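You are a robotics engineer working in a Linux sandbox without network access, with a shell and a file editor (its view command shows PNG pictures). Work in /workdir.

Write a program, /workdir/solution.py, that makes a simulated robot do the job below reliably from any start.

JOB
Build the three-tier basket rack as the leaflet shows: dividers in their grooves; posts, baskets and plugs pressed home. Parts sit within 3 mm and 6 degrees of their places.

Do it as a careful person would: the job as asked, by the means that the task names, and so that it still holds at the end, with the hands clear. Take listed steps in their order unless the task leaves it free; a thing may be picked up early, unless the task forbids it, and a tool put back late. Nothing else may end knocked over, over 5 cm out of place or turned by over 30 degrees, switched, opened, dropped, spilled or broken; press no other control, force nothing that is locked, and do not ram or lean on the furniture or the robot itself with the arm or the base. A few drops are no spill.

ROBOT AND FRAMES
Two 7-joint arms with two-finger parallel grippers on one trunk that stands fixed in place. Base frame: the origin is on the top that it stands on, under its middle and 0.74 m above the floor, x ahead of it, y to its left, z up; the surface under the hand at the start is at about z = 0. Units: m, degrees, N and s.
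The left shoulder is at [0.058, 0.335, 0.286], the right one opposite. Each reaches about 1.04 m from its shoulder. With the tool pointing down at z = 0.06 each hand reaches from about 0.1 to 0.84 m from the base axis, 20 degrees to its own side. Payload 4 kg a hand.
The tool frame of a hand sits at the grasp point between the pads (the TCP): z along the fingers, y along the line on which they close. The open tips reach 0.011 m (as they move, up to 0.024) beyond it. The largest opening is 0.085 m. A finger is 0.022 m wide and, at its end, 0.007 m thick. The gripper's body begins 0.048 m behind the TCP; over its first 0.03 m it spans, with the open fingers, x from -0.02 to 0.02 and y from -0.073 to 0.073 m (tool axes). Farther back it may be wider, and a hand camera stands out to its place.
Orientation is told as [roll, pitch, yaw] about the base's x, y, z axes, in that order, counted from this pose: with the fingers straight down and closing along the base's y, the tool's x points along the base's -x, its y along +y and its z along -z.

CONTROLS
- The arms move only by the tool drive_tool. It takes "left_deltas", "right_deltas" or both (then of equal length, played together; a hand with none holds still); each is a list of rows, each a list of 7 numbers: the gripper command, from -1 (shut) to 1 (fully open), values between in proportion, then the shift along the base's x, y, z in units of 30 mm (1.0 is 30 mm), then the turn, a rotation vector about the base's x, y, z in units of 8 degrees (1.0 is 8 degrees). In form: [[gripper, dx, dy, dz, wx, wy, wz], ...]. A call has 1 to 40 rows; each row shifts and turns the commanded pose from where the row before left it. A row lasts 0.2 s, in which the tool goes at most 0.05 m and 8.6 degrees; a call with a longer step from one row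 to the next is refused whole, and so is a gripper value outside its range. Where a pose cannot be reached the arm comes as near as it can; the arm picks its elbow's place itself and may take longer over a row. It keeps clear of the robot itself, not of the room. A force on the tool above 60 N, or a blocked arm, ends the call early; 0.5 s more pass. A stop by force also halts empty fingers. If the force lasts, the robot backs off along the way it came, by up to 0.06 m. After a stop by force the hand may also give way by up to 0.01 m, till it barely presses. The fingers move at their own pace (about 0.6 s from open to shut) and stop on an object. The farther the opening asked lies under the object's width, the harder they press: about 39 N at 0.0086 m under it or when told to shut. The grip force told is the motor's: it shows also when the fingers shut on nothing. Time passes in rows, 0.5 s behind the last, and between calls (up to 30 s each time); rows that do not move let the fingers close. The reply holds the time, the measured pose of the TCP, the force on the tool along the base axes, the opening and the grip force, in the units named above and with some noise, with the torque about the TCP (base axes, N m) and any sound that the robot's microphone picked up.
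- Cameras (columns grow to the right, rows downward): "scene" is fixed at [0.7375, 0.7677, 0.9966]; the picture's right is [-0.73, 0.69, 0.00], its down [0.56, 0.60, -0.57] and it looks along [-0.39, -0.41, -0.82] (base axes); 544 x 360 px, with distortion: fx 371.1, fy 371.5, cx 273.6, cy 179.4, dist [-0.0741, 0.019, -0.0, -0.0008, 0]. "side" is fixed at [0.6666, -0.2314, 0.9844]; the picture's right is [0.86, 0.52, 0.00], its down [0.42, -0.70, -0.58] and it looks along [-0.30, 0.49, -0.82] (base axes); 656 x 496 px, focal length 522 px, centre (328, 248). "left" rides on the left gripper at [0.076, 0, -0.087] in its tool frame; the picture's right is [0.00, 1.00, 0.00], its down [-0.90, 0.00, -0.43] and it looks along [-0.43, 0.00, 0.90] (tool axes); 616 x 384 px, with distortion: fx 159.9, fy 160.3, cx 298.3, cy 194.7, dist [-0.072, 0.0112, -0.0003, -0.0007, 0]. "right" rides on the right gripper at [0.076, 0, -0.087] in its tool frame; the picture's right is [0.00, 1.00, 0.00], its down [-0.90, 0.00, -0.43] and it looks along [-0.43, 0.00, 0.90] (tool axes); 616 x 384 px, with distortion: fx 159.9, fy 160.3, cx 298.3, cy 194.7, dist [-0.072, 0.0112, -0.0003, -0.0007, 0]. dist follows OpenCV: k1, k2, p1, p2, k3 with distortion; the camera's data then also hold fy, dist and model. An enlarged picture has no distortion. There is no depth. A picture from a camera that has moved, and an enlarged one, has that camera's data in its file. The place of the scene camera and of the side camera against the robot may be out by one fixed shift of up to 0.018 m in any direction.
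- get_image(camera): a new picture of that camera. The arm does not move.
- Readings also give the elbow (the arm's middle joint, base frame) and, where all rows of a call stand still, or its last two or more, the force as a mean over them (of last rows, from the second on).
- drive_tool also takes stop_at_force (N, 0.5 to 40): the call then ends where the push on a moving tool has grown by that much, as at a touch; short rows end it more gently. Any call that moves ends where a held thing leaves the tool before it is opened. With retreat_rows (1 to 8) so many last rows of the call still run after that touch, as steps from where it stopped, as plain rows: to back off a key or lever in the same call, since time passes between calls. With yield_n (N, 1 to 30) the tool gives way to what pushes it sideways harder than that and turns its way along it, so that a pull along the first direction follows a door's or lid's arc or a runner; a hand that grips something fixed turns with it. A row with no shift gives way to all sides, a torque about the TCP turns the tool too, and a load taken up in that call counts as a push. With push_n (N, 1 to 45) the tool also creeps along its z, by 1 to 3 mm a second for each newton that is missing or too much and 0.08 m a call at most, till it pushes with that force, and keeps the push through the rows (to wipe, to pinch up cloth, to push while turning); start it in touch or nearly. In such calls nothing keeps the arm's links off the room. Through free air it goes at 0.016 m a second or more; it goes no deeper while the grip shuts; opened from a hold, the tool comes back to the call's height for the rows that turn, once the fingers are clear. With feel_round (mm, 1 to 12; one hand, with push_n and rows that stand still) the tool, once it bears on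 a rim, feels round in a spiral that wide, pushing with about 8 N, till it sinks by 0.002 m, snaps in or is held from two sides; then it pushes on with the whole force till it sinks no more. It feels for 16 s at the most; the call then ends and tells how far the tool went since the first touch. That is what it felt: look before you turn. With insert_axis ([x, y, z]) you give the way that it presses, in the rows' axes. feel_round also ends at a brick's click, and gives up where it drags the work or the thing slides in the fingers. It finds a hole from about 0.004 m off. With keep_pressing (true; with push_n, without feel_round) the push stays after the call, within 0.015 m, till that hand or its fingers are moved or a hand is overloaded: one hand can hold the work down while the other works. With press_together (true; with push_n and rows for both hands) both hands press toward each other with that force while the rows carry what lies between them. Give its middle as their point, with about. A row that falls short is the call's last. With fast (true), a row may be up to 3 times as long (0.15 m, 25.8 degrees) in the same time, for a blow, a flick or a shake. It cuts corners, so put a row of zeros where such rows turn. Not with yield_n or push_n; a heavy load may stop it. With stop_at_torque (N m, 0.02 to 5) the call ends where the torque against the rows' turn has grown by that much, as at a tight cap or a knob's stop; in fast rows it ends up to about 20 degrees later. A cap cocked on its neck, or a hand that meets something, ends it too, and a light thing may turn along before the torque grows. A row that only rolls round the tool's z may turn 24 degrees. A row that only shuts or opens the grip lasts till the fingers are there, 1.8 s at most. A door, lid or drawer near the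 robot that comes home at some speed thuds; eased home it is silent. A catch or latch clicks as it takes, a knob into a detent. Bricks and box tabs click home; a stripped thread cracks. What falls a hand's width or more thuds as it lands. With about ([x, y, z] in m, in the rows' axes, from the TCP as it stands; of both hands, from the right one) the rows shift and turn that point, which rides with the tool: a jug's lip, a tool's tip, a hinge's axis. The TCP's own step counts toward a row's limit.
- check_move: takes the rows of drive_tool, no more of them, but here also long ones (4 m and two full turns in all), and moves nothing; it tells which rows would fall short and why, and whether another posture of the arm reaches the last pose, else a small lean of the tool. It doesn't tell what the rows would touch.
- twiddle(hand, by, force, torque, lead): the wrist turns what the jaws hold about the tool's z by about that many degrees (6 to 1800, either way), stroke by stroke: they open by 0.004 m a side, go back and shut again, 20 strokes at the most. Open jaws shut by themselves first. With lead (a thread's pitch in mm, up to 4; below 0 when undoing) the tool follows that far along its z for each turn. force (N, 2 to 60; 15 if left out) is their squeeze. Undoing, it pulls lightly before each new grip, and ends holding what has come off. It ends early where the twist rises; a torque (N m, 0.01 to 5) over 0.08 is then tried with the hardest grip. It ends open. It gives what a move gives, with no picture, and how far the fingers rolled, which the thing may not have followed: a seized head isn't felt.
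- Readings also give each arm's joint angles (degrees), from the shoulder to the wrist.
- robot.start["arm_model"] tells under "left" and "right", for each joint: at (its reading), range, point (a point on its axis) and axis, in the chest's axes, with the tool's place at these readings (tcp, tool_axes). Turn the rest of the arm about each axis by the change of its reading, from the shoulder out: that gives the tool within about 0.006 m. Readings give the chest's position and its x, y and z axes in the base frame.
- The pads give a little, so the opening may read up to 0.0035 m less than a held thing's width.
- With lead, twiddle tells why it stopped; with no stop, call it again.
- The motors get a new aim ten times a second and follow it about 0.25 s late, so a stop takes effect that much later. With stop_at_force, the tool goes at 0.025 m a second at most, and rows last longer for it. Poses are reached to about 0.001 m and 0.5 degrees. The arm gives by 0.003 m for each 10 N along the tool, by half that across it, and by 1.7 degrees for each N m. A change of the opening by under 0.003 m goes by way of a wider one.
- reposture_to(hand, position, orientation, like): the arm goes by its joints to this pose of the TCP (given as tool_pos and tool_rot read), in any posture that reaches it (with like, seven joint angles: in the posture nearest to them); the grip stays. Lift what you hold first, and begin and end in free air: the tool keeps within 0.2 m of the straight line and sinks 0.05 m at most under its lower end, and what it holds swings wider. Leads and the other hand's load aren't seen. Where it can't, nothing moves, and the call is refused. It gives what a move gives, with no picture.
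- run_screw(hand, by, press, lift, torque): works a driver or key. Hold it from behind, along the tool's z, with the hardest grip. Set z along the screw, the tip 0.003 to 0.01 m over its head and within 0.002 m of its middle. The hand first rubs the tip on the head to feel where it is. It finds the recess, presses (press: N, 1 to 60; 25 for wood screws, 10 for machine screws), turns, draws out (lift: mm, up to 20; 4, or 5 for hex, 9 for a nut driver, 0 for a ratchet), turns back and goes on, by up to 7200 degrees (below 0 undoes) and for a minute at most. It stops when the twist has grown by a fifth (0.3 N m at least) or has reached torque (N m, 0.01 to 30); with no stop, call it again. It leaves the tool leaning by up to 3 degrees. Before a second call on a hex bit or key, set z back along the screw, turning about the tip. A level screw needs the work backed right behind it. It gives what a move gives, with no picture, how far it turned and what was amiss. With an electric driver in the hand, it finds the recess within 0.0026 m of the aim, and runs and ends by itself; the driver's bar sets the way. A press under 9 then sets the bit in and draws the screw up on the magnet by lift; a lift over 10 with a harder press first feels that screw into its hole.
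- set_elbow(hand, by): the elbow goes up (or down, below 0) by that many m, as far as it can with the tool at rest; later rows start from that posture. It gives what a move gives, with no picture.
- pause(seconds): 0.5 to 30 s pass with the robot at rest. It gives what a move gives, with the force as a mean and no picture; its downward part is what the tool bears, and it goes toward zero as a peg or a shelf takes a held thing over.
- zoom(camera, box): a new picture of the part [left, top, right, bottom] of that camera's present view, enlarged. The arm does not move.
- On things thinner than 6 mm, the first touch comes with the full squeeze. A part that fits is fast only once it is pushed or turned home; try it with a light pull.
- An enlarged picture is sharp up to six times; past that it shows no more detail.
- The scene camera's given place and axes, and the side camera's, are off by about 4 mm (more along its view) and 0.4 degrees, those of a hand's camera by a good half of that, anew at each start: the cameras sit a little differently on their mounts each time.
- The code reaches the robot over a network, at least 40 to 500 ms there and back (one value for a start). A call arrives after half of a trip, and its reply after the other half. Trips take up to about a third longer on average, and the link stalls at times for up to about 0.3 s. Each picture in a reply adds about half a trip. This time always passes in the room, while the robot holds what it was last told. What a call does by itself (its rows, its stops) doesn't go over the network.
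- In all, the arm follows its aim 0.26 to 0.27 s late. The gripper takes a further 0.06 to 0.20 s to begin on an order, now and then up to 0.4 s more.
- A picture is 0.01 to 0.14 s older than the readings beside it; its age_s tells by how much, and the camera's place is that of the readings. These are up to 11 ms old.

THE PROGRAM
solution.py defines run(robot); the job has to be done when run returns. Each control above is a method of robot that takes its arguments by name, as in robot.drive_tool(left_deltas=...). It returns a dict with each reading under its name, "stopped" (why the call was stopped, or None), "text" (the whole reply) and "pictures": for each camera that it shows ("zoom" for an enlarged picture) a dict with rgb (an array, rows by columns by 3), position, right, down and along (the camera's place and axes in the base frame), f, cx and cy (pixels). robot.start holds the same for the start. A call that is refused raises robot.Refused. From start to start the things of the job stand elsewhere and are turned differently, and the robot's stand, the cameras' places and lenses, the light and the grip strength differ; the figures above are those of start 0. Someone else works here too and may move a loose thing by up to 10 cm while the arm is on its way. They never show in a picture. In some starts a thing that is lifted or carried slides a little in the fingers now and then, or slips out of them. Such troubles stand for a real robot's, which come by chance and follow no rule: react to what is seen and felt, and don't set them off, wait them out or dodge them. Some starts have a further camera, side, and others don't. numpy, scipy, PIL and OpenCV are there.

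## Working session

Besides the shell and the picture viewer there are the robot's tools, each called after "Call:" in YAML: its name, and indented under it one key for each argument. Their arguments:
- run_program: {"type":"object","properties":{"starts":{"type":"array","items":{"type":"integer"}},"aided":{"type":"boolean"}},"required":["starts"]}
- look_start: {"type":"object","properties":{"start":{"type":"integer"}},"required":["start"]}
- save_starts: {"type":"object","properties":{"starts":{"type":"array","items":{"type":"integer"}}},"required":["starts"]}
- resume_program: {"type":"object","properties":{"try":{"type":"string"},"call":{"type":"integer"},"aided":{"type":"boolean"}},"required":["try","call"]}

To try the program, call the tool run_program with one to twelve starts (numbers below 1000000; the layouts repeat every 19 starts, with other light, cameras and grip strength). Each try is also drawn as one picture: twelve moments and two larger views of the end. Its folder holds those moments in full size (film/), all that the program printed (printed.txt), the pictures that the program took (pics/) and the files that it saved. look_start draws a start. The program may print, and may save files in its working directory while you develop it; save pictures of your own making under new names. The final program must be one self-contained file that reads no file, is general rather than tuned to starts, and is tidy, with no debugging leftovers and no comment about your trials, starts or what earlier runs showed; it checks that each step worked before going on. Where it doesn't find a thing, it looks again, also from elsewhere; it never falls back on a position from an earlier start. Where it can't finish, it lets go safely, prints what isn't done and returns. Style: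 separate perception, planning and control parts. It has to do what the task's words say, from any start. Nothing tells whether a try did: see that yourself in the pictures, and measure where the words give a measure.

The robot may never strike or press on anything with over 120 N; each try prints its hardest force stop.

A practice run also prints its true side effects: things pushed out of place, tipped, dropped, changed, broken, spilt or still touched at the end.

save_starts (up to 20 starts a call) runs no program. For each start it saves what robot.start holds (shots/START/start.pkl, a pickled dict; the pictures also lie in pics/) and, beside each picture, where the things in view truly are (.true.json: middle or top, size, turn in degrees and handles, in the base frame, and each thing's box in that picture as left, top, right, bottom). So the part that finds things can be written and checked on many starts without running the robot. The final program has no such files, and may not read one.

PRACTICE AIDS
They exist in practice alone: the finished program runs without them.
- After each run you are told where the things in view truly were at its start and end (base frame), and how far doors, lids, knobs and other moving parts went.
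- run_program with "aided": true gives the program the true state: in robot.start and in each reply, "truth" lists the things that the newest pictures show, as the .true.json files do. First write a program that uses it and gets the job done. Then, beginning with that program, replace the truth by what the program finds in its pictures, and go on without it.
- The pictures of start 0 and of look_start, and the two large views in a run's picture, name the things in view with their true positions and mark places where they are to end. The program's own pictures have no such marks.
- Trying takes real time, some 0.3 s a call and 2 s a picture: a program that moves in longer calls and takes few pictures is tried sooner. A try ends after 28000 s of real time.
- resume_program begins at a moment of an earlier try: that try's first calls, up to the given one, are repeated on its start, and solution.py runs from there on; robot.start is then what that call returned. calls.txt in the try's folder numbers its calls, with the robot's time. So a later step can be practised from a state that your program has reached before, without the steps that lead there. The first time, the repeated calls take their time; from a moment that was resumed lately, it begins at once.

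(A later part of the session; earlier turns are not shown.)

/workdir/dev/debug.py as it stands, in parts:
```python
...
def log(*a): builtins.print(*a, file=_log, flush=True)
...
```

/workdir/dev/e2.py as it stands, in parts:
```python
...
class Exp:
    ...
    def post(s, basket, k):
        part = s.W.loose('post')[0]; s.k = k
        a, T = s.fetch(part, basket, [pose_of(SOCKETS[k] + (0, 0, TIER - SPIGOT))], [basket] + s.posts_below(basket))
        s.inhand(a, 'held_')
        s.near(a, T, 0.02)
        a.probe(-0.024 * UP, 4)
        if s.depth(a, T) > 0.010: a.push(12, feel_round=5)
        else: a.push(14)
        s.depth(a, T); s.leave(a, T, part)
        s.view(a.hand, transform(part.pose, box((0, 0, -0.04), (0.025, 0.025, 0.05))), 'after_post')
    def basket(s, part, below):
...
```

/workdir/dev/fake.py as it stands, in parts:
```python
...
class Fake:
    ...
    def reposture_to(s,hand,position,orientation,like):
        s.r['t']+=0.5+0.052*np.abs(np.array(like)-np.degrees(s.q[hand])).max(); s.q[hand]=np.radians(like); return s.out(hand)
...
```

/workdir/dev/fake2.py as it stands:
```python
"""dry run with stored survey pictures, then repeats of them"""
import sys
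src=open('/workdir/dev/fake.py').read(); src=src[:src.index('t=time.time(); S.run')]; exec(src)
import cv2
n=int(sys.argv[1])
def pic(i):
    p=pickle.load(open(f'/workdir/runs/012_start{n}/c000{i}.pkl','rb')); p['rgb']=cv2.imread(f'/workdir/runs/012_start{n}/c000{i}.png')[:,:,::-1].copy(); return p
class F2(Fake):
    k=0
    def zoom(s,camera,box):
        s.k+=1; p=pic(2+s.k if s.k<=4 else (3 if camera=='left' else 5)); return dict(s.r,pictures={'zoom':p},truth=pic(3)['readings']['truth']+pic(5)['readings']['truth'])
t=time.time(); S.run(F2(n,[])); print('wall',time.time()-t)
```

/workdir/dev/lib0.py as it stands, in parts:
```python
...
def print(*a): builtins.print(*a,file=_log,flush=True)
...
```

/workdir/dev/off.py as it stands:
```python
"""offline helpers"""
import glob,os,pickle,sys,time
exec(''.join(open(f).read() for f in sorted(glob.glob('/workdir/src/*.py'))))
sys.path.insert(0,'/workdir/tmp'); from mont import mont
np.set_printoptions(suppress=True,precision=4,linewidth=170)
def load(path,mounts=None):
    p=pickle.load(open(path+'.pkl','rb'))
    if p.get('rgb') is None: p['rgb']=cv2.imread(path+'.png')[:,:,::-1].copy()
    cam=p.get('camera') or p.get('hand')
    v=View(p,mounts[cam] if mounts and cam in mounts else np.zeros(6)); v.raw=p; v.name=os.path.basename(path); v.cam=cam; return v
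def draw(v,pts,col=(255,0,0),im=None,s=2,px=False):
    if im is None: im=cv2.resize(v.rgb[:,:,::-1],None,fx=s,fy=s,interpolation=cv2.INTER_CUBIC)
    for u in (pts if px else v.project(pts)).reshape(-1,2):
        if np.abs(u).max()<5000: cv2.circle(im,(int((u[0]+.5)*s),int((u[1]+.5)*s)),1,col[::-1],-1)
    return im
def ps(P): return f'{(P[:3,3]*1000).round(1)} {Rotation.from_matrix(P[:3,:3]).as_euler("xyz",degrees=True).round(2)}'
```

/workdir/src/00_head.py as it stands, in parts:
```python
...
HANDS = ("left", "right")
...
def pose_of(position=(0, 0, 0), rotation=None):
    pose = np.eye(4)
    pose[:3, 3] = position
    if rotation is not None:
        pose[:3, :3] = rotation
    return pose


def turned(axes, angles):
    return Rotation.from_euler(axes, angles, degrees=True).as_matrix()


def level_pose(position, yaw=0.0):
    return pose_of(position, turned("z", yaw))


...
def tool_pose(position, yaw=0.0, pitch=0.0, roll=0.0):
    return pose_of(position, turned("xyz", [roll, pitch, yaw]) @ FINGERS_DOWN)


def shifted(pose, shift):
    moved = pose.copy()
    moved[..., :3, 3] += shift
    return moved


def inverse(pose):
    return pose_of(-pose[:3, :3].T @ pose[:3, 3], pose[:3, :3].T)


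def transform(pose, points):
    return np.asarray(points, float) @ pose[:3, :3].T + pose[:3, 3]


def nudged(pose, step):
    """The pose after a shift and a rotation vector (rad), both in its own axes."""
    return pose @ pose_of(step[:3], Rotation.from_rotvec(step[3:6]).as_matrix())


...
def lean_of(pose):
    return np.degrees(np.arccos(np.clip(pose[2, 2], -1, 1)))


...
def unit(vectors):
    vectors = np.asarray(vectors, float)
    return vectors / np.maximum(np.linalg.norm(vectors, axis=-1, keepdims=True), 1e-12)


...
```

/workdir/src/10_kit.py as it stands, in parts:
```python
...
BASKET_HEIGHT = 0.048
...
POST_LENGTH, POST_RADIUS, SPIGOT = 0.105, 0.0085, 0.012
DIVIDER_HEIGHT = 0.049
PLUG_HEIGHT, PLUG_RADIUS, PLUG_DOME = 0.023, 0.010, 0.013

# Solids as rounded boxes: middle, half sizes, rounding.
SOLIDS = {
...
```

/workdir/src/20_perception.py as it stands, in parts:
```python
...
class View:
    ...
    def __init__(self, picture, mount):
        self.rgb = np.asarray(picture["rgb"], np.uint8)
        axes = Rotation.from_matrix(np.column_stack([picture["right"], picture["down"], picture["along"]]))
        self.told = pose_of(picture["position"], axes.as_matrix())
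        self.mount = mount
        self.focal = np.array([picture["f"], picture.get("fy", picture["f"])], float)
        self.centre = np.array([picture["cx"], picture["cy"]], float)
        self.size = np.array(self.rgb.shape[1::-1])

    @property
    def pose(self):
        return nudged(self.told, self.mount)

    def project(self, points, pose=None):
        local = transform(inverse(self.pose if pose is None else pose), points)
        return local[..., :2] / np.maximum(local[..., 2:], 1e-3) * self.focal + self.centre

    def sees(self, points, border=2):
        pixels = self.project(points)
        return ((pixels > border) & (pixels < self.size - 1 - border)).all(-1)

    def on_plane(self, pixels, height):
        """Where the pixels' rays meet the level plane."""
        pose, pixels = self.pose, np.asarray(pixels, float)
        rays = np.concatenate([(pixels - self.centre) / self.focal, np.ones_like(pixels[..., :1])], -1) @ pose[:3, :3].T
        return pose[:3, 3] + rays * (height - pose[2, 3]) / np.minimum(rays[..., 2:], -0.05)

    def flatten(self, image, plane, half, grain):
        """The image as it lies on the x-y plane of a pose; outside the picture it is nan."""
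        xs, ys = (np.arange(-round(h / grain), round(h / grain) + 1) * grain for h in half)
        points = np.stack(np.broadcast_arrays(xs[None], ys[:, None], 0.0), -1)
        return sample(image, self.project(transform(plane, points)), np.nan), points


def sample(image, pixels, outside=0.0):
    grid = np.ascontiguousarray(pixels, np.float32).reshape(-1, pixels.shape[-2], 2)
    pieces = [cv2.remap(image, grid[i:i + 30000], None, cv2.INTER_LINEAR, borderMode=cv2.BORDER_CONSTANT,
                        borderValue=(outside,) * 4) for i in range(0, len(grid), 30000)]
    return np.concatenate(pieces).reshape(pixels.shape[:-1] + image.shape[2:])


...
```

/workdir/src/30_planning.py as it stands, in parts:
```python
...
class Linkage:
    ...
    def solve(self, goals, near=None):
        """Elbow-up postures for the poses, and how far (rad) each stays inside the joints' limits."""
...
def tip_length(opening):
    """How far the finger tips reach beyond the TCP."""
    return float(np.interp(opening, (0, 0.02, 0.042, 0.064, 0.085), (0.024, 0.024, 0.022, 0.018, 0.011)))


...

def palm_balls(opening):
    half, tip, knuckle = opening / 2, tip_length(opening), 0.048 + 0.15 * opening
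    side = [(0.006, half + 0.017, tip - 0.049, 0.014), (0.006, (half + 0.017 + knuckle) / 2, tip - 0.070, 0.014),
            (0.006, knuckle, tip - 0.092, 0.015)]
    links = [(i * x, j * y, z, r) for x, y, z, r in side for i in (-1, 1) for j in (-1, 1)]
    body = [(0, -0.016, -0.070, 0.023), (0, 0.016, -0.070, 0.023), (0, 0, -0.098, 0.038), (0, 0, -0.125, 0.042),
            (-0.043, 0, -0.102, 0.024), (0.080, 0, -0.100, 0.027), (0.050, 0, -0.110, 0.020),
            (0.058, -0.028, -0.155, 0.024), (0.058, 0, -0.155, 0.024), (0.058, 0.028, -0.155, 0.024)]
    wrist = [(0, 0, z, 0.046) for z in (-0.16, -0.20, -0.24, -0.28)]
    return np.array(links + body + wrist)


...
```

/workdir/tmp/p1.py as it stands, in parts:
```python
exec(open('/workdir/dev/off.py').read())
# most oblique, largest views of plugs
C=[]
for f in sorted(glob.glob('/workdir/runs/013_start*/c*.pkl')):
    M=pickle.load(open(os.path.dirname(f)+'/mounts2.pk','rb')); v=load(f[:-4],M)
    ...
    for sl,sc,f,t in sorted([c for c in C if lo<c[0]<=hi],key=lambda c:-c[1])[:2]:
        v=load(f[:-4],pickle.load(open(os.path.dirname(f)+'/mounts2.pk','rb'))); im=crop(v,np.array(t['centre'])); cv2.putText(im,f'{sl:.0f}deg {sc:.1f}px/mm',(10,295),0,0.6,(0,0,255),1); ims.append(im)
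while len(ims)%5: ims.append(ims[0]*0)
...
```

View /workdir/tmp/m.png

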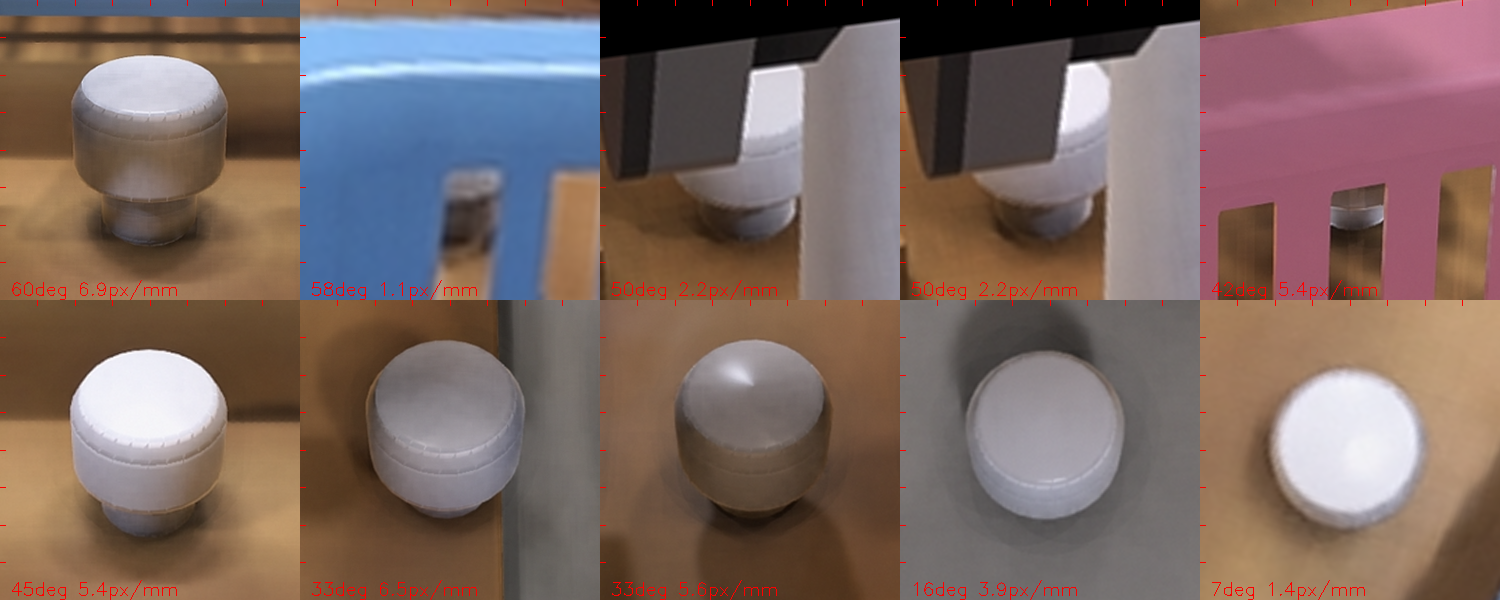

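```bash
cd /workdir
cat > src/25_edges.py <<'E'
# --- Posts, plugs and dividers: found and measured by their outlines ---

def _lathe(*profile):
    angles = np.arange(36) * np.pi / 18
    return np.array([(r * np.cos(a), r * np.sin(a), z) for r, z in profile for a in angles])


def _plate(*corners):
    return np.array([(i * x, j * 0.0012, z) for x, z in corners for i in (-1, 1) for j in (-1, 1)])


def _slot(x):
    return np.array([(x + i * 0.003, 0, z) for i, z in ((-1, -0.021), (1, -0.021), (1, -0.041), (-1, -0.041))])


# Each part as convex pieces, and the marks on it: closed lines, with the axis from which they are seen.
PIECES = {
    "post": [_lathe((0.0085, 0), (0.0085, -0.092), (0.0078, -0.093)), _lathe((0.0066, -0.093), (0.0066, -0.102), (0.0055, -0.105))],
    "plug": [_lathe((0.0085, 0), (0.010, -0.0035), (0.010, -0.013)), _lathe((0.0066, -0.013), (0.0060, -0.023))],
    "divider": [_plate((0.061, -0.013), (0.058, -0.045), (0.0545, -0.049)), _plate((0.015, 0), (0.020, -0.013))],
}
MARKS = {
    "post": [(_lathe((0.0068, 0)), [(0, 0, 1)])],
    "plug": [],
    "divider": [(_slot(x), [(0, 1, 0), (0, -1, 0)]) for x in (np.arange(8) - 3.5) * 0.0125],
}


def _hull(pixels):
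    return cv2.convexHull(np.float32(pixels), returnPoints=False)[:, 0]


def _inside(pixels, corners, margin):
    """Which pixels lie in the convex polygon, grown by the margin."""
    sides = unit(np.roll(corners, -1, 0) - corners)
    reach = pixels[:, None] - corners
    return (sides[:, 0] * reach[..., 1] - sides[:, 1] * reach[..., 0] > -margin).all(1)


def outline(view, kind, pose, count):
    """About so many points (base frame) on the edges that a part shows, and their normals in the picture."""
    loops = []
    for piece in PIECES[kind]:
        points = transform(pose, piece)
        loops.append(points[_hull(view.project(points))])
    eye = transform(inverse(pose), view.pose[:3, 3])
    marks = [transform(pose, line) for line, faces in MARKS[kind] if (np.array(faces) @ unit(eye - line[0])).max() > 0.35]
    corners = [view.project(loop) for loop in loops + marks]
    sides = [np.roll(loop, -1, 0) - loop for loop in corners]
    lengths = [np.linalg.norm(side, axis=1) + 1e-9 for side in sides]
    spacing = sum(map(np.sum, lengths)) / count
    points, normals = [], []
    for i, (loop, side, length) in enumerate(zip(loops + marks, sides, lengths)):
        ends = np.cumsum(length)
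        along = np.arange(spacing / 2, ends[-1], spacing)
        k = np.searchsorted(ends, along)
        spots = loop[k] + (1 - (ends[k] - along) / length[k])[:, None] * (np.roll(loop, -1, 0) - loop)[k]
        pixels = view.project(spots)
        shown = view.sees(spots, 3)
        for j in range(len(loops) if i < len(loops) else 0):
            shown &= (j == i) | ~_inside(pixels, corners[j], 1.0)
        for screen in view.screens:
            shown &= ~_inside(pixels, screen, 3.0)
        points.append(spots[shown])
        normals.append(unit(side[k][shown][:, ::-1] * (1, -1)))
    return np.vstack(points), np.vstack(normals)


def edge_image(view, blur):
    """For each pixel: twice the direction of its edge as a vector no longer than 1, and the edge's strength."""
    if blur not in view.edges:
        rgb = cv2.GaussianBlur(view.rgb.astype(np.float32), (0, 0), blur)
        total = rgb.sum(2, keepdims=True) + 45
        tones = np.concatenate([np.log(total), rgb @ np.float32([[4, -2], [0, 4], [-4, -2]]) / total], 2)
        gx, gy = (cv2.Sobel(tones, -1, *order, scale=blur / 8) for order in ((1, 0), (0, 1)))
        xx, yy, xy = (gx * gx).sum(2), (gy * gy).sum(2), (gx * gy).sum(2)
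        floor = 0.012 ** 2 + 4 * np.median(xx + yy)
        view.edges[blur] = np.dstack([(xx - yy) / (xx + yy + floor), 2 * xy / (xx + yy + floor), np.sqrt(xx + yy)]).astype(np.float32)
    return view.edges[blur]


def _doubled(normals):
    return np.column_stack([normals[:, 0] ** 2 - normals[:, 1] ** 2, 2 * normals[:, 0] * normals[:, 1]])


def _agreement(view, blur, pixels, normals):
    """How well edges with these normals lie at each set of pixels: 1 at best, 0 by chance."""
    return (sample(edge_image(view, blur), pixels)[..., :2] * _doubled(normals)).sum(-1).mean(-1)


def _blur_for(view, place, length):
    """The blur (px) that evens out so many m at a place."""
    pixels = length * view.focal[0] / np.linalg.norm(place - view.pose[:3, 3])
    return float(2.0 ** np.clip(np.round(np.log2(pixels)), 0, 3))


def _nearest_edges(view, pixels, normals, reach):
    """For each pixel, how far along its normal the best edge lies, and how clear that edge is (0 to 1)."""
    steps = np.arange(-reach - 0.5, reach + 0.6, 0.5)
    found = sample(edge_image(view, 1.0), pixels[:, None] + steps[:, None] * normals[:, None])
    clear, strength = (found[..., :2] * _doubled(normals)[:, None]).sum(-1)[:, 1:-1], found[..., 2]
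    before, here, after = strength[:, :-2], strength[:, 1:-1], strength[:, 2:]
    merit = np.maximum(clear, 0) * here ** 0.3 * ((here >= before) & (here > after)) / (1 + (steps[1:-1] / reach) ** 2)
    at = np.arange(len(pixels)), merit.argmax(1)
    bend = np.maximum(2 * here[at] - before[at] - after[at], 1e-9)
    return steps[1:-1][at[1]] + np.clip(0.25 * (after[at] - before[at]) / bend, -0.5, 0.5), np.where(merit[at] > 0, clear[at], 0)


@dataclass
class Fit:
    """A pose that fits a part's outline; support is the share of the outline that was seen there."""
    pose: np.ndarray
    support: float
    merit: float


class Matcher:
    """Fits a part to views. The part may be off its guess by the doubt: shifts and turns (rad) in a frame."""

    def __init__(self, views, kind, guess, doubt, frame=None):
        self.views, self.kind, self.doubt = views, kind, np.array(doubt, float)
        self.frame = pose_of(transform(guess, (0, 0, -HEIGHT[kind] / 2))) if frame is None else frame
        self.local = inverse(self.frame) @ guess

    def _pose(self, x):
        return nudged(self.frame, x * self.doubt) @ self.local

    def _outlines(self, x, count):
        """For each view that shows the part: its edges' pixels and normals, and how they move with x."""
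        pose = self._pose(x)
        nearby = [self._pose(x + step) @ inverse(pose) for step in 0.01 * np.eye(6)]
        for view in self.views:
            points, normals = outline(view, self.kind, pose, count)
            if len(points) > count / 4:
                pixels = view.project(points)
                moves = np.stack([view.project(transform(other, points)) - pixels for other in nearby], 2) / 0.01
                yield view, pixels, normals, moves

    def _starts(self, count):
        """Places within the doubt where the blurred edges agree best, some way apart."""
        tries = np.random.default_rng(0).uniform(-2.2, 2.2, (4000, 6)) * np.linspace(0, 1, 4000)[:, None] ** 0.25
        scores, shifts = -0.01 * (tries ** 2 * (self.doubt > 0)).sum(1), []
        for view, pixels, normals, moves in self._outlines(np.zeros(6), 70):
            moved = np.einsum("pkd,nd->npk", moves, tries)
            blur = _blur_for(view, self.frame[:3, 3], 0.12 * self.doubt[:3].max())
            scores = scores + _agreement(view, blur, pixels + moved, normals) / len(self.views)
            shifts.append((moved * normals).sum(2) / blur)
        starts = []
        while shifts and len(starts) < count and np.isfinite(scores.max()):
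            best = scores.argmax()
            starts.append(tries[best])
            scores[np.hstack([shift - shift[best] for shift in shifts]).std(1) < 1.2] = -np.inf
        return starts

    def refine(self, x=np.zeros(6), reaches=(6, 4, 2.5, 2)):
        for reach in reaches:
            rows = [(*_nearest_edges(view, pixels, normals, reach), np.einsum("pkd,pk->pd", moves, normals))
                    for view, pixels, normals, moves in self._outlines(x, 140)]
            if not rows:
                return Fit(self._pose(x), 0.0, 0.0)
            gaps, clear, slopes = (np.concatenate(column) for column in zip(*rows))
            step = np.zeros(6)
            for width in (reach / 1.5, reach / 2.5, reach / 3.5, reach / 3.5):
                weights = 0.3 * clear / (1 + ((gaps - slopes @ step) / width) ** 2) ** 2
                step = np.linalg.solve((slopes.T * weights) @ slopes + np.eye(6), slopes.T @ (weights * gaps) - x)
            x = x + step
        support = float(np.mean(clear * np.exp(-0.5 * ((gaps - slopes @ step) / 0.9) ** 2)))
        return Fit(self._pose(x), support, support - 0.01 * float(x @ x))

    def best(self, starts=4):
        return max((self.refine(x) for x in [np.zeros(6)] + self._starts(starts)), key=lambda fit: fit.merit)


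E
python - <<'E'
p='/workdir/src/20_perception.py'; s=open(p).read()
s=s.replace('''        self.size = np.array(self.rgb.shape[1::-1])

    @property
    def pose(self):
        return nudged(self.told, self.mount)

    def project(self, points, pose=None):
        local = transform(inverse(self.pose if pose is None else pose), points)
''','''        self.size = np.array(self.rgb.shape[1::-1])
        self.edges, self.screens, self._poses = {}, [], {}

    @property
    def pose(self):
        key = self.mount.tobytes()
        if key not in self._poses:
            self._poses[key] = nudged(self.told, self.mount)
        return self._poses[key]

    def hide(self, points):
        """Notes that a convex thing with these corners stands in front of what is looked at."""
        pixels = self.project(points)
        self.screens.append(pixels[_hull(pixels)])

    def project(self, points, pose=None):
        pose = self.pose if pose is None else pose
        local = (np.asarray(points, float) - pose[:3, 3]) @ pose[:3, :3]
''')
open(p,'w').write(s)
p='/workdir/src/10_kit.py'; s=open(p).read()
s=s.replace('''PLUG_HEIGHT, PLUG_RADIUS, PLUG_DOME = 0.023, 0.010, 0.013
''','''PLUG_HEIGHT, PLUG_RADIUS, PLUG_DOME = 0.023, 0.010, 0.013
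HEIGHT = {"basket": BASKET_HEIGHT, "post": POST_LENGTH, "divider": DIVIDER_HEIGHT, "plug": PLUG_HEIGHT}
''')
open(p,'w').write(s)
p='/workdir/src/30_planning.py'; s=open(p).read()
s=s.replace('''def palm_balls(opening):''','''def finger_corners(opening):
    """The corners of each finger, as it shows in pictures."""
    half, tip = opening / 2, tip_length(opening)
    profile = [(half, tip), (half + 0.007, tip), (half + 0.014, tip - 0.008), (half, tip - 0.038), (half + 0.020, tip - 0.038)]
    return [np.array([(x, side * y, z) for x in (-0.011, 0.011) for y, z in profile]) for side in (-1, 1)]


def palm_balls(opening):''')
open(p,'w').write(s)
E
cat >> dev/off.py <<'E'
def tool(v,h=None):
    R=v.raw['readings']; h=h or v.cam; r,p,y=R[h+'_tool_rot']; return tool_pose(R[h+'_tool_pos'],y,p,r),R[h+'_grip_width']
def views(run,tags=None):
    out=[]
    for d in sorted(glob.glob('/workdir/runs/'+run)):
        mp=[f for f in (d+'/mounts2.pk',d+'/mounts.pk') if os.path.exists(f)]; M=pickle.load(open(mp[0],'rb')) if mp else None
        for f in sorted(glob.glob(d+'/c*.pkl')):
            if tags and pickle.load(open(f,'rb'))['tag'] not in tags: continue
            v=load(f[:-4],M); v.path=f[:-4]; v.tag=v.raw['tag']; v.run=d.split('start')[-1]; v.truth=v.raw['readings'].get('truth') or []
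            for h in HANDS:
                T,w=tool(v,h)
                for c in finger_corners(w):
                    if (transform(inverse(v.pose)@T,c)[:,2]>0.02).all(): v.hide(transform(T,c))
            out.append(v)
    return out
def tpose(t):
    k=[k for k in HEIGHT if k in t['name']][0]; return level_pose(np.array(t['centre'])+(0,0,HEIGHT[k]/2),t['yaw'])
def show(v,kind,P,im=None,col=(255,0,0),s=2,n=200): return draw(v,outline(v,kind,P,n)[0],col,im,s)
def cropto(v,im,pts,s=2,size=(380,380),label=''):
    u=v.project(pts)*s; c=(u.min(0)+u.max(0))/2; h=max(np.ptp(u,axis=0).max()*0.6,40)
    A=np.array([[size[0]/2/h,0,size[0]/2-c[0]*size[0]/2/h],[0,size[0]/2/h,size[1]/2-c[1]*size[0]/2/h]]); o=cv2.warpAffine(im,A,size); cv2.putText(o,label,(4,14),0,0.45,(0,0,255),1); return o
def sheet(ims,cols=4):
    ims=list(ims)
    while len(ims)%cols: ims.append(ims[0]*0)
    cv2.imwrite('/workdir/tmp/m.png',np.vstack([np.hstack(ims[i:i+cols]) for i in range(0,len(ims),cols)]))
E
cat > tmp/f1.py <<'E'
exec(open('/workdir/dev/off.py').read())
ims=[]; rng=np.random.default_rng(1)
for tag,kind,show_n in (('hover_post','post',(0,3)),('hover_plug','plug',(0,5)),('hover_divider','divider',(0,)),('observe','divider',(0,)),('held_post','post',(2,3,6,9)),('held_plug','plug',(1,4))):
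    o=[]
    for i,v in enumerate(views('013_start*',[tag])):
        T,w=tool(v,'left' if tag=='observe' else None); t=min([t for t in v.truth if kind in t['name']],key=lambda t:np.linalg.norm(T[:2,3]-t['centre'][:2])); P=tpose(t)
        if np.linalg.norm(T[:2,3]-t['centre'][:2])>0.03: continue
        t0=time.time()
        if 'hover' in tag:
            G=shifted(P,np.r_[rng.normal(0,0.003,2),0]); f=Matcher([v],kind,G,(0.004,0.004,0.0003,0,0,0.03 if kind=='divider' else 0)).best()
        else:
            G=nudged(T,rng.normal(0,1,6)*(0.002,0,0.002,0,0.04,0))@inverse(T)@P; f=Matcher([v],kind,G,(0.003,0.0005,0.003,0.004,0.06,0.004),T).best()
        c=transform(f.pose,(0,0,-HEIGHT[kind]/2)); e=(c-t['centre'])*1000
        if 'hover' not in tag: e=e@T[:3,:3]
        o.append(f"{v.run}:{e.round(1)} l{lean_of(f.pose):.1f} s{f.support:.2f}".replace('  ',' ').replace('[ ','['))
        if i in show_n: ims.append(cropto(v,show(v,kind,f.pose,s=3),transform(f.pose,np.vstack(PIECES[kind])),3,label=tag+o[-1]))
    print(tag,round(time.time()-t0,2),' | '.join(o))
sheet(ims)
E
python tmp/f1.py
```

```text
hover_post 0.28 0:[0.1 -0.9 -0. ] l0.0 s0.54 | 0:[0.3 -1.1 -0. ] l0.0 s0.54 | 0:[0.7 -1.3 -0. ] l0.0 s0.66 | 0:[0.3 0.4 -0. ] l0.0 s0.62 | 1:[-1. -0.1 -0. ] l0.0 s0.69 | 1:[0.2 0.9 -0. ] l0.0 s0.63 | 1:[0.1 0.4 -0.1] l0.0 s0.67 | 1:[-0.8 -1.1 0. ] l0.0 s0.65 | 10:[-1.1 1. -0. ] l0.0 s0.63 | 10:[-0.8 0.6 0. ] l0.0 s0.61 | 10:[-1.1 0.6 -0. ] l0.0 s0.62 | 10:[-1.8 0.  0.1] l0.0 s0.66 | 11:[-1.2 1.5 0. ] l0.0 s0.62 | 11:[-0.5 0.4 -0. ] l0.0 s0.59 | 11:[-1.2 1.5 0. ] l0.0 s0.63 | 2:[0. 0.5 0. ] l0.0 s0.64 | 2:[0.8 1.4 0. ] l0.0 s0.61 | 2:[0.4 1.2 -0. ] l0.0 s0.63 | 2:[1.5 0.1 -0.1] l0.0 s0.68 | 9:[-1.  0.8 -0. ] l0.0 s0.71 | 9:[-0.2 0.  0. ] l0.0 s0.53 | 9:[-0.4 0.8 0. ] l0.0 s0.62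 | 9:[0.2 -1.3 0.1] l0.0 s0.57
hover_plug 0.24 0:[0.9 -0.3 0. ] l0.0 s0.82 | 0:[0.7 -0.2 0. ] l0.0 s0.73 | 1:[-1.1 0.4 0. ] l0.0 s0.64 | 1:[-0.2 -1.5 0. ] l0.0 s0.63 | 10:[-1.1 0.9 0.1] l0.0 s0.74 | 10:[-0.5 1.1 0. ] l0.0 s0.68 | 2:[-0.  1.4 0. ] l0.0 s0.11 | 2:[1. -0.3 -0. ] l0.0 s0.46 | 9:[-1.7 0.5 0. ] l0.0 s0.65 | 9:[-1.9 0.3 0. ] l0.0 s0.55
hover_divider 0.3 0:[-2.3 7.1 0. ] l0.0 s0.11 | 1:[-5.8 0.5 0. ] l0.0 s0.08 | 10:[4.7 -1.2 0. ] l0.0 s0.09 | 11:[-1.8 1.9 0. ] l0.0 s0.07 | 2:[-1.2 1.3 0. ] l0.0 s0.08 | 9:[0.6 -8.2 -0. ] l0.0 s0.07
observe 0.31 0:[-2.1 0.1 4.8] l3.7 s0.19 | 1:[1.4 -0. -3.2] l0.8 s0.13 | 10:[-3.4 0.1 1.6] l1.1 s0.15 | 11:[-0.4 -0.1 -5.8] l0.8 s0.14 | 2:[-2.6 0.  3.2] l2.9 s0.18 | 9:[1.8 -0.1 -3.1] l1.4 s0.11
held_post 0.21 0:[-1.2 -0. -1.5] l2.4 s0.00 | 0:[5.9 -0.2 -5. ] l5.3 s0.22 | 0:[-1.2 0.3 0. ] l0.9 s0.88 | 0:[-0.7 0.4 0.6] l0.5 s0.50 | 1:[-0.1 0. -2.2] l0.1 s0.00 | 1:[1.4 -0. -0.4] l0.6 s0.00 | 1:[0. -0.3 -2.5] l1.2 s0.59 | 1:[-2.4 0.7 -2.3] l1.2 s0.81 | 10:[-2.4 0.2 0.6] l1.2 s0.68 | 10:[-2.3 0.7 0.8] l0.2 s0.84 | 10:[-2.3 -0.5 -0.7] l1.6 s0.00 | 10:[-1.1 -0.7 -0.6] l0.3 s0.83 | 11:[-2.1 0. -3.1] l1.1 s0.00 | 11:[-1.3 -0.2 1.9] l0.3 s0.78 | 2:[-0.2 -0.9 4. ] l1.8 s0.66 | 2:[-0.6 -0.3 0.8] l0.6 s0.75 | 2:[-1.2 -0.6 1.3] l0.3 s0.81 | 2:[-0.5 0.6 -0.5] l0.3 s0.89 | 9:[-0.7 0.2 -0.5] l0.7 s0.67 | 9:[-0.8 0.3 -0.3] l0.5 s0.84 | 9:[-0. -0. -2.8] l1.6 s0.00 | 9:[-2.2 0.4 -1.9] l0.5 s0.86
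held_plug 0.22 0:[-0.8 -0.7 2.7] l1.6 s0.65 | 0:[-1.7 -0.8 2.9] l2.8 s0.73 | 1:[-1. -0.9 -2. ] l4.1 s0.77 | 1:[-3.3 0.5 1.1] l1.5 s0.69 | 10:[-2.9 0.4 0.1] l2.7 s0.72 | 10:[-2.2 0.3 0.6] l2.1 s0.62 | 2:[-3.6 0.6 4.9] l0.2 s0.44 | 9:[-2.1 0.7 -0.5] l1.9 s0.68 | 9:[-1.7 0.3 -0.1] l1.1 s0.42
```

View /workdir/tmp/m.png

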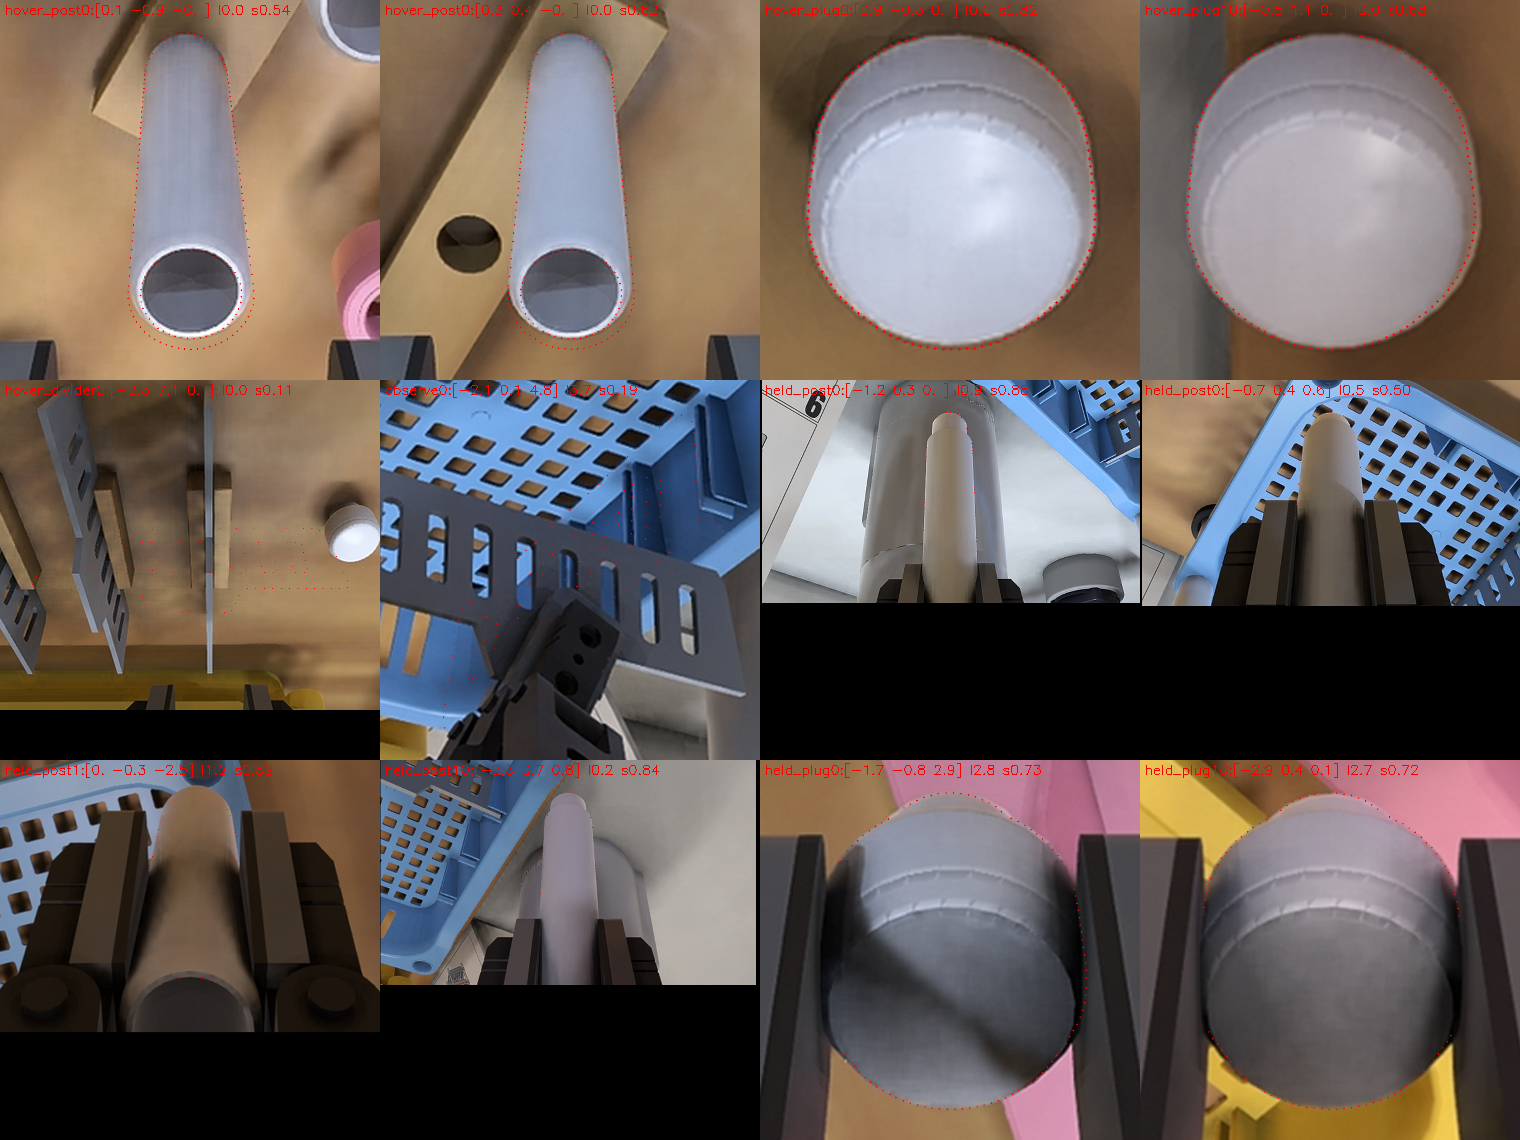

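```bash
cd /workdir && sed -i "s/HEIGHT\[k\]\/2),t\['yaw'\])/HEIGHT[k]\/2),t['yaw']-90*(k=='divider'))/" dev/off.py && cat > tmp/f2.py <<'E'
exec(open('/workdir/dev/off.py').read())
def grid(im,half,grain,z0):
    im=im.copy()
    for k in range(-int(half[0]*1000)//5*5+5,int(half[0]*1000),5):
        p=int(round((k/1000+half[0])/grain)); im[:(14 if k%10==0 else 7),p]=(0,0,255)
        if k%20==0: cv2.putText(im,str(k),(p-10,28),0,0.4,(0,0,255),1)
    for k in range(-200,200,5):
        p=int(round((half[1]-(k/1000-z0))/grain))
        if 0<=p<len(im):
            im[p,:(14 if k%10==0 else 7)]=(0,0,255)
            if k%10==0: cv2.putText(im,str(k),(16,p+4),0,0.4,(0,0,255),1)
    return im
ims=[]
for v in views('013_start[09]',['observe']):
    P=pickle.load(open(v.path+'.exp','rb')); half=(0.07,0.032); g=0.0002
    f,_=v.flatten(v.rgb.astype(np.float32),P@pose_of((0,0,-0.025),turned('x',-90)),half,g); ims.append(grid(np.nan_to_num(f*1.4).clip(0,255).astype(np.uint8)[:,:,::-1],half,g,-0.025))
top=np.hstack(ims); ims=[]
# posts seen from the side
for v in views('013_start*',['held_post','hover_post','after_post','recv','calib']):
    for t in v.truth:
        if 'post' in t['name'] and t['tilt']==0:
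            P=tpose(t)
            for z in (0,-0.098):
                if z<0 and t['centre'][2]<0.15: continue
                c=transform(P,(0,0,z)); d=v.pose[:3,3]-c; r=np.linalg.norm(d); sl=np.degrees(np.arccos(d[2]/r))
                if v.sees(c[None],50).all() and transform(inverse(v.pose),c)[2]>0 and sl>45: ims.append((z,v.focal[0]/r*np.sin(np.radians(sl))**2,v,P,d,sl))
o=[]
for z in (0,-0.098):
    for _,sc,v,P,d,sl in sorted([i for i in ims if i[0]==z],key=lambda i:-i[1])[:2]:
        F=level_pose(transform(P,(0,0,z)),np.degrees(np.arctan2(d[1],d[0]))+90)@pose_of((0,0,0),turned('x',-90)); half=(0.014,0.016); g=0.00008
        f,_=v.flatten(v.rgb.astype(np.float32),F,half,g); im=grid(np.nan_to_num(f).clip(0,255).astype(np.uint8)[:,:,::-1],half,g,z); cv2.putText(im,f'{sl:.0f}',(300,390),0,0.6,(0,0,255),1); o.append(im)
b=np.hstack(o); W=min(b.shape[1],top.shape[1]); cv2.imwrite('/workdir/tmp/m.png',np.vstack([top[:,:W],b[:,:W]]))
E
python tmp/f2.py
```

```text
(no output)
```

View /workdir/tmp/m.png

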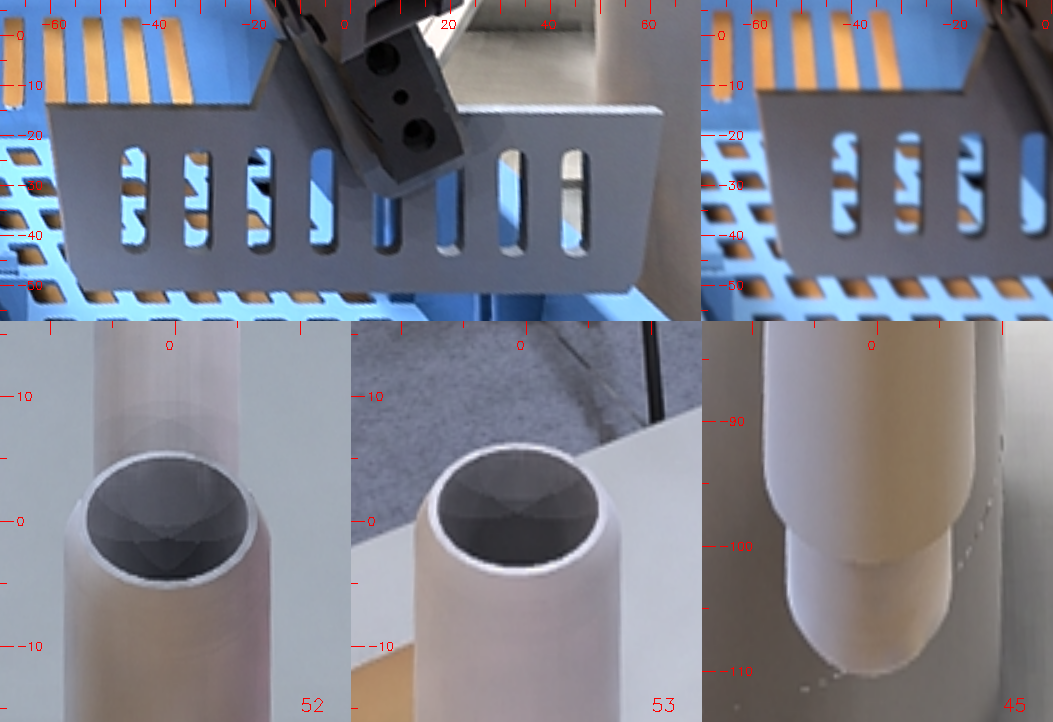

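```bash
cd /workdir && python - <<'E'
p='/workdir/src/25_edges.py'; s=open(p).read()
a=s.index('def _slot(x)'); b=s.index('def _hull')
s=s[:a]+'''def _slot(x):
    half = ((-0.0028, 0.0086), (-0.0014, 0.0103), (0.0014, 0.0103), (0.0028, 0.0086))
    return np.array([(x + i * dx, 0, -0.031 + i * dz) for i in (1, -1) for dx, dz in half])


# Each part as convex pieces, and the marks on it: closed lines, with the sides from which they are seen.
PIECES = {
    "post": [_lathe((0.00715, 0), (0.00825, -0.0025), (0.00825, -0.093)),
             _lathe((0.0065, -0.093), (0.0065, -0.1025), (0.0053, -0.105))],
    "plug": [_lathe((0.0085, 0), (0.010, -0.0035), (0.010, -0.013)), _lathe((0.0065, -0.013), (0.0060, -0.023))],
    "divider": [_plate((0.0613, -0.013), (0.0572, -0.0455), (0.0545, -0.049)), _plate((0.014, 0), (0.0195, -0.013))],
}
MARKS = {
    "post": [(_lathe((0.0065, 0)), [(0, 0, 1)])],
    "plug": [],
    "divider": [(_slot(x), [(0, 1, 0), (0, -1, 0)]) for x in (np.arange(8) - 3.5) * 0.0126],
}


'''+s[b:]
open(p,'w').write(s)
E
cat > tmp/f3.py <<'E'
exec(open('/workdir/dev/off.py').read())
def data(kind,tags):
    D=[]
    for v in views('013_start*',tags):
        T,w=tool(v); t=min([t for t in v.truth if kind in t['name']],key=lambda t:np.linalg.norm(T[:2,3]-t['centre'][:2])); P=tpose(t)
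        if np.linalg.norm(T[:2,3]-t['centre'][:2])>0.02 or t['tilt']>1: continue
        f=Matcher([v],kind,P,(0.002,0.002,0.0015,0.003,0.003,0)).best(2)
        if f.support>0.45: D.append((v,f.pose,P))
    return D
def mk(kind,p):
    p=p/1000
    if kind=='post':
        PIECES[kind]=[_lathe((p[0],0),(p[1],-p[2]),(p[1],-p[3])),_lathe((p[4],-p[3]),(p[4],-p[5]),(p[6],-0.105))]; MARKS[kind]=[(_lathe((p[7],0)),[(0,0,1)])]
    else: PIECES[kind]=[_lathe((p[0],0),(p[1],-p[2]),(p[1],-p[3])),_lathe((p[4],-p[3]),(p[4],-p[5]),(p[6],-0.023))]
for kind,tags,p in (('post',['hover_post','held_post','lifted_post'],[7.15,8.25,2.5,93,6.5,102.5,5.3,6.5]),('plug',['hover_plug','down_plug','held_plug','after_plug'],[8.5,10,3.5,13,6.5,20.5,5.5])):
    p=np.array(p); D=data(kind,tags); print(kind,len(D))
    for it in range(3):
        A=np.diag(1/np.array([.5,.15,.7,.7,.3,1,.5,.3][:len(p)])**2); b=np.zeros(len(p)); sup=[]
        for i,(v,P,P0) in enumerate(D):
            mk(kind,p); m=Matcher([v],kind,P,(0.002,0.002,0.0015,0.003,0.003,0)); f=m.refine(reaches=(3,2)); D[i]=(v,f.pose,P0); sup.append(f.support)
            m=Matcher([v],kind,f.pose,(0.002,0.002,0.0015,0.003,0.003,0))
            for _,px,nr,mv in m._outlines(np.zeros(6),200):
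                g,c=_nearest_edges(v,px,nr,2.5); S=np.einsum('pkd,pk->pd',mv,nr); J=[]
                for k in range(len(p)):
                    q=p.copy(); q[k]+=0.1; mk(kind,q); pts,n2=outline(v,kind,f.pose,3000); u=v.project(pts); j=np.linalg.norm(px[:,None]-u,axis=2).argmin(1); J.append(np.clip(((u[j]-px)*n2[j]).sum(1)*np.sign((n2[j]*nr).sum(1))/0.1,-30,30))
                J=np.array(J).T; w=0.3*c/(1+(g/0.8)**2)**2; H=(S.T*w)@S+np.eye(6); K=(J.T*w)@S@np.linalg.inv(H)
                x0=np.r_[transform(inverse(m.frame),transform(P0,(0,0,-HEIGHT[kind]/2)))/(0.002,0.002,0.0015),0,0,0]
                A+=(J.T*w)@J-K@(S.T*w)@J; b+=J.T@(w*g)-K@(S.T@(w*g)+x0)
        p=p+np.linalg.solve(A,b); print(p.round(2),np.mean(sup).round(3))
E
python tmp/f3.py
```

```text
post 50
[  7.34   8.36   2.2   93.12   6.56 102.85   5.36   6.48] 0.7
[  7.42   8.42   2.05  93.29   6.61 103.08   5.4    6.47] 0.743
[  7.45   8.44   1.99  93.31   6.64 103.07   5.4    6.46] 0.73
plug 30
[ 8.61 10.07  3.25 12.46  6.54 20.4   5.36] 0.71
[ 8.68 10.11  3.03 12.01  6.57 20.31  5.2 ] 0.769
[ 8.71 10.13  2.85 11.74  6.54 20.23  5.1 ] 0.816
```

```bash
cd /workdir && python - <<'E'
p='/workdir/src/25_edges.py'; s=open(p).read()
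a=s.index('    "post": [_lathe((0.00715'); b=s.index('    "divider": [_plate')
s=s[:a]+'''    "post": [_lathe((0.00745, 0), (0.00845, -0.002), (0.00845, -0.0933)),
             _lathe((0.00665, -0.0933), (0.00665, -0.103), (0.0054, -0.105))],
    "plug": [_lathe((0.0087, 0), (0.0101, -0.0028), (0.0101, -0.0117)),
             _lathe((0.0066, -0.0117), (0.0066, -0.0203), (0.0051, -0.023))],
'''+s[b:]
s=s.replace('_lathe((0.0065, 0)), [(0, 0, 1)]','_lathe((0.00645, 0)), [(0, 0, 1)]')
open(p,'w').write(s)
E
sed -i 's/0.023, 0.010, 0.013$/0.023, 0.010, 0.0125/' src/10_kit.py
sed -i "s/('hover_post','post',(0,3)),('hover_plug','plug',(0,5)),('hover_divider','divider',(0,)),('observe','divider',(0,)),('held_post','post',(2,3,6,9)),('held_plug','plug',(1,4))/('hover_post','post',()),('hover_plug','plug',()),('hover_divider','divider',(0,)),('observe','divider',(0,)),('held_post','post',(0,1,4,5,10,20)),('held_plug','plug',()),('held_divider','divider',())/" tmp/f1.py; python tmp/f1.py
```

```text
hover_post 0.18 0:[0.5 -1.3 -0.1] l0.0 s0.75 | 0:[0.5 -1.6 -0.1] l0.0 s0.75 | 0:[0.7 -0.7 -0.1] l0.0 s0.82 | 0:[0.7 -0.1 -0. ] l0.0 s0.82 | 1:[-1.4 0.7 0.1] l0.0 s0.90 | 1:[0.5 0.2 0. ] l0.0 s0.78 | 1:[0.1 -0.2 0.1] l0.0 s0.84 | 1:[-1.6 -1.4 0.1] l0.0 s0.67 | 10:[-1.5 1.9 0. ] l0.0 s0.90 | 10:[-0.5 1.5 0.1] l0.0 s0.71 | 10:[-1.6 1.5 0. ] l0.0 s0.89 | 10:[-1.5 0.2 0.1] l0.0 s0.67 | 11:[-1.  1.1 0. ] l0.0 s0.92 | 11:[-0.3 1.3 0.1] l0.0 s0.78 | 11:[-1.  1.2 0. ] l0.0 s0.92 | 2:[0.3 0.1 -0. ] l0.0 s0.86 | 2:[0.7 0.9 -0. ] l0.0 s0.78 | 2:[0.5 0.6 -0. ] l0.0 s0.84 | 2:[2. -0.1 0. ] l0.0 s0.77 | 9:[-1.6 1.6 0.1] l0.0 s0.80 | 9:[0.1 2.1 0. ] l0.0 s0.51 | 9:[-0.5 1.9 0.1] l0.0 s0.63 | 9:[1.1 -1.8 0.1] l0.0 s0.51
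hover_plug 0.21 0:[0.8 -0.7 -0.1] l0.0 s0.96 | 0:[0.9 -0.6 -0.1] l0.0 s0.81 | 1:[-0.8 0.3 0.1] l0.0 s0.87 | 1:[-0.4 -1.4 0.1] l0.0 s0.76 | 10:[-1.  0.5 0.1] l0.0 s0.88 | 10:[-0.7 0.8 0.1] l0.0 s0.86 | 2:[-2.  1.7 0. ] l0.0 s0.09 | 2:[1.3 -0.2 -0. ] l0.0 s0.71 | 9:[-1.4 0.6 0. ] l0.0 s0.68 | 9:[-1.6 0.4 0.1] l0.0 s0.65
hover_divider 0.19 0:[0.7 -0.  0. ] l0.0 s0.81 | 1:[-2.2 -0.7 -0. ] l0.0 s0.69 | 10:[3.6 0.4 0. ] l0.0 s0.71 | 11:[-1.8 0.2 0. ] l0.0 s0.80 | 2:[-1.1 -0.2 0. ] l0.0 s0.76 | 9:[-2.2 -0.3 0. ] l0.0 s0.65
observe 0.29 0:[-0.  0.  2.2] l0.2 s0.56 | 1:[-1.9 0.1 1.2] l0.1 s0.51 | 10:[-1.3 -0. -1.6] l0.4 s0.45 | 11:[-0.3 0. -0.3] l0.4 s0.49 | 2:[0.6 -0.1 0.6] l0.6 s0.48 | 9:[-2.4 0.1 1. ] l0.5 s0.45
held_post 0.23 0:[0.4 0.2 0.5] l0.4 s0.59 | 0:[2.8 0.2 -5.8] l2.2 s0.27 | 0:[-0.9 0.3 -0.6] l0.8 s0.96 | 0:[-0.8 0.4 0.3] l0.2 s0.61 | 1:[-0.3 0.7 -1.4] l0.4 s0.62 | 1:[-0.4 1.4 0.6] l0.3 s0.56 | 1:[0.1 -0.3 -1.2] l0.6 s0.71 | 1:[-2.2 0.7 -2.9] l1.1 s0.88 | 10:[-1.4 0.2 1.4] l2.7 s0.41 | 10:[-2.1 0.7 0.1] l0.2 s0.93 | 10:[-2.3 -0.5 -1.5] l1.4 s0.67 | 10:[-1. -0.7 -1.3] l0.2 s0.91 | 11:[-2.1 0. -3.1] l1.1 s0.00 | 11:[-1.4 -0.2 0.6] l0.4 s0.89 | 2:[-0.1 -0.9 3.5] l2.1 s0.65 | 2:[-0.3 -0.3 0.4] l0.6 s0.89 | 2:[-0.9 -0.6 0.6] l0.1 s0.86 | 2:[-0.2 0.6 -1.1] l0.3 s0.96 | 9:[-0.4 0.2 -1.2] l1.2 s0.61 | 9:[-0.8 0.3 -1.8] l0.1 s0.92 | 9:[-0.7 0.4 -2.4] l0.8 s0.87 | 9:[-2.  0.4 -2.6] l0.5 s0.93
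held_plug 0.22 0:[-0.1 -0.7 2.3] l0.2 s0.72 | 0:[-0.4 -0.8 1.8] l1.8 s0.63 | 1:[-1.2 -0.8 -1.2] l4.6 s0.68 | 1:[-2.2 0.5 0.2] l0.1 s0.77 | 10:[-2.2 0.3 -0.2] l0.8 s0.80 | 10:[-1.3 0.3 0.2] l1.2 s0.71 | 2:[-0.7 0.7 1.8] l0.6 s0.52 | 9:[-1.1 0.7 -1.2] l0.7 s0.85 | 9:[-0.9 0.3 -0.7] l0.5 s0.57
held_divider 0.11 0:[-1. -0.6 -0.4] l0.2 s0.61 | 1:[-1.7 0.  1. ] l2.2 s0.63 | 10:[-1.8 0.1 -0.1] l2.9 s0.60 | 11:[-2.3 0.1 0.7] l2.0 s0.65 | 2:[-1.  0. -1.5] l1.4 s0.60 | 9:[-0.1 1.  0.7] l0.8 s0.46
```

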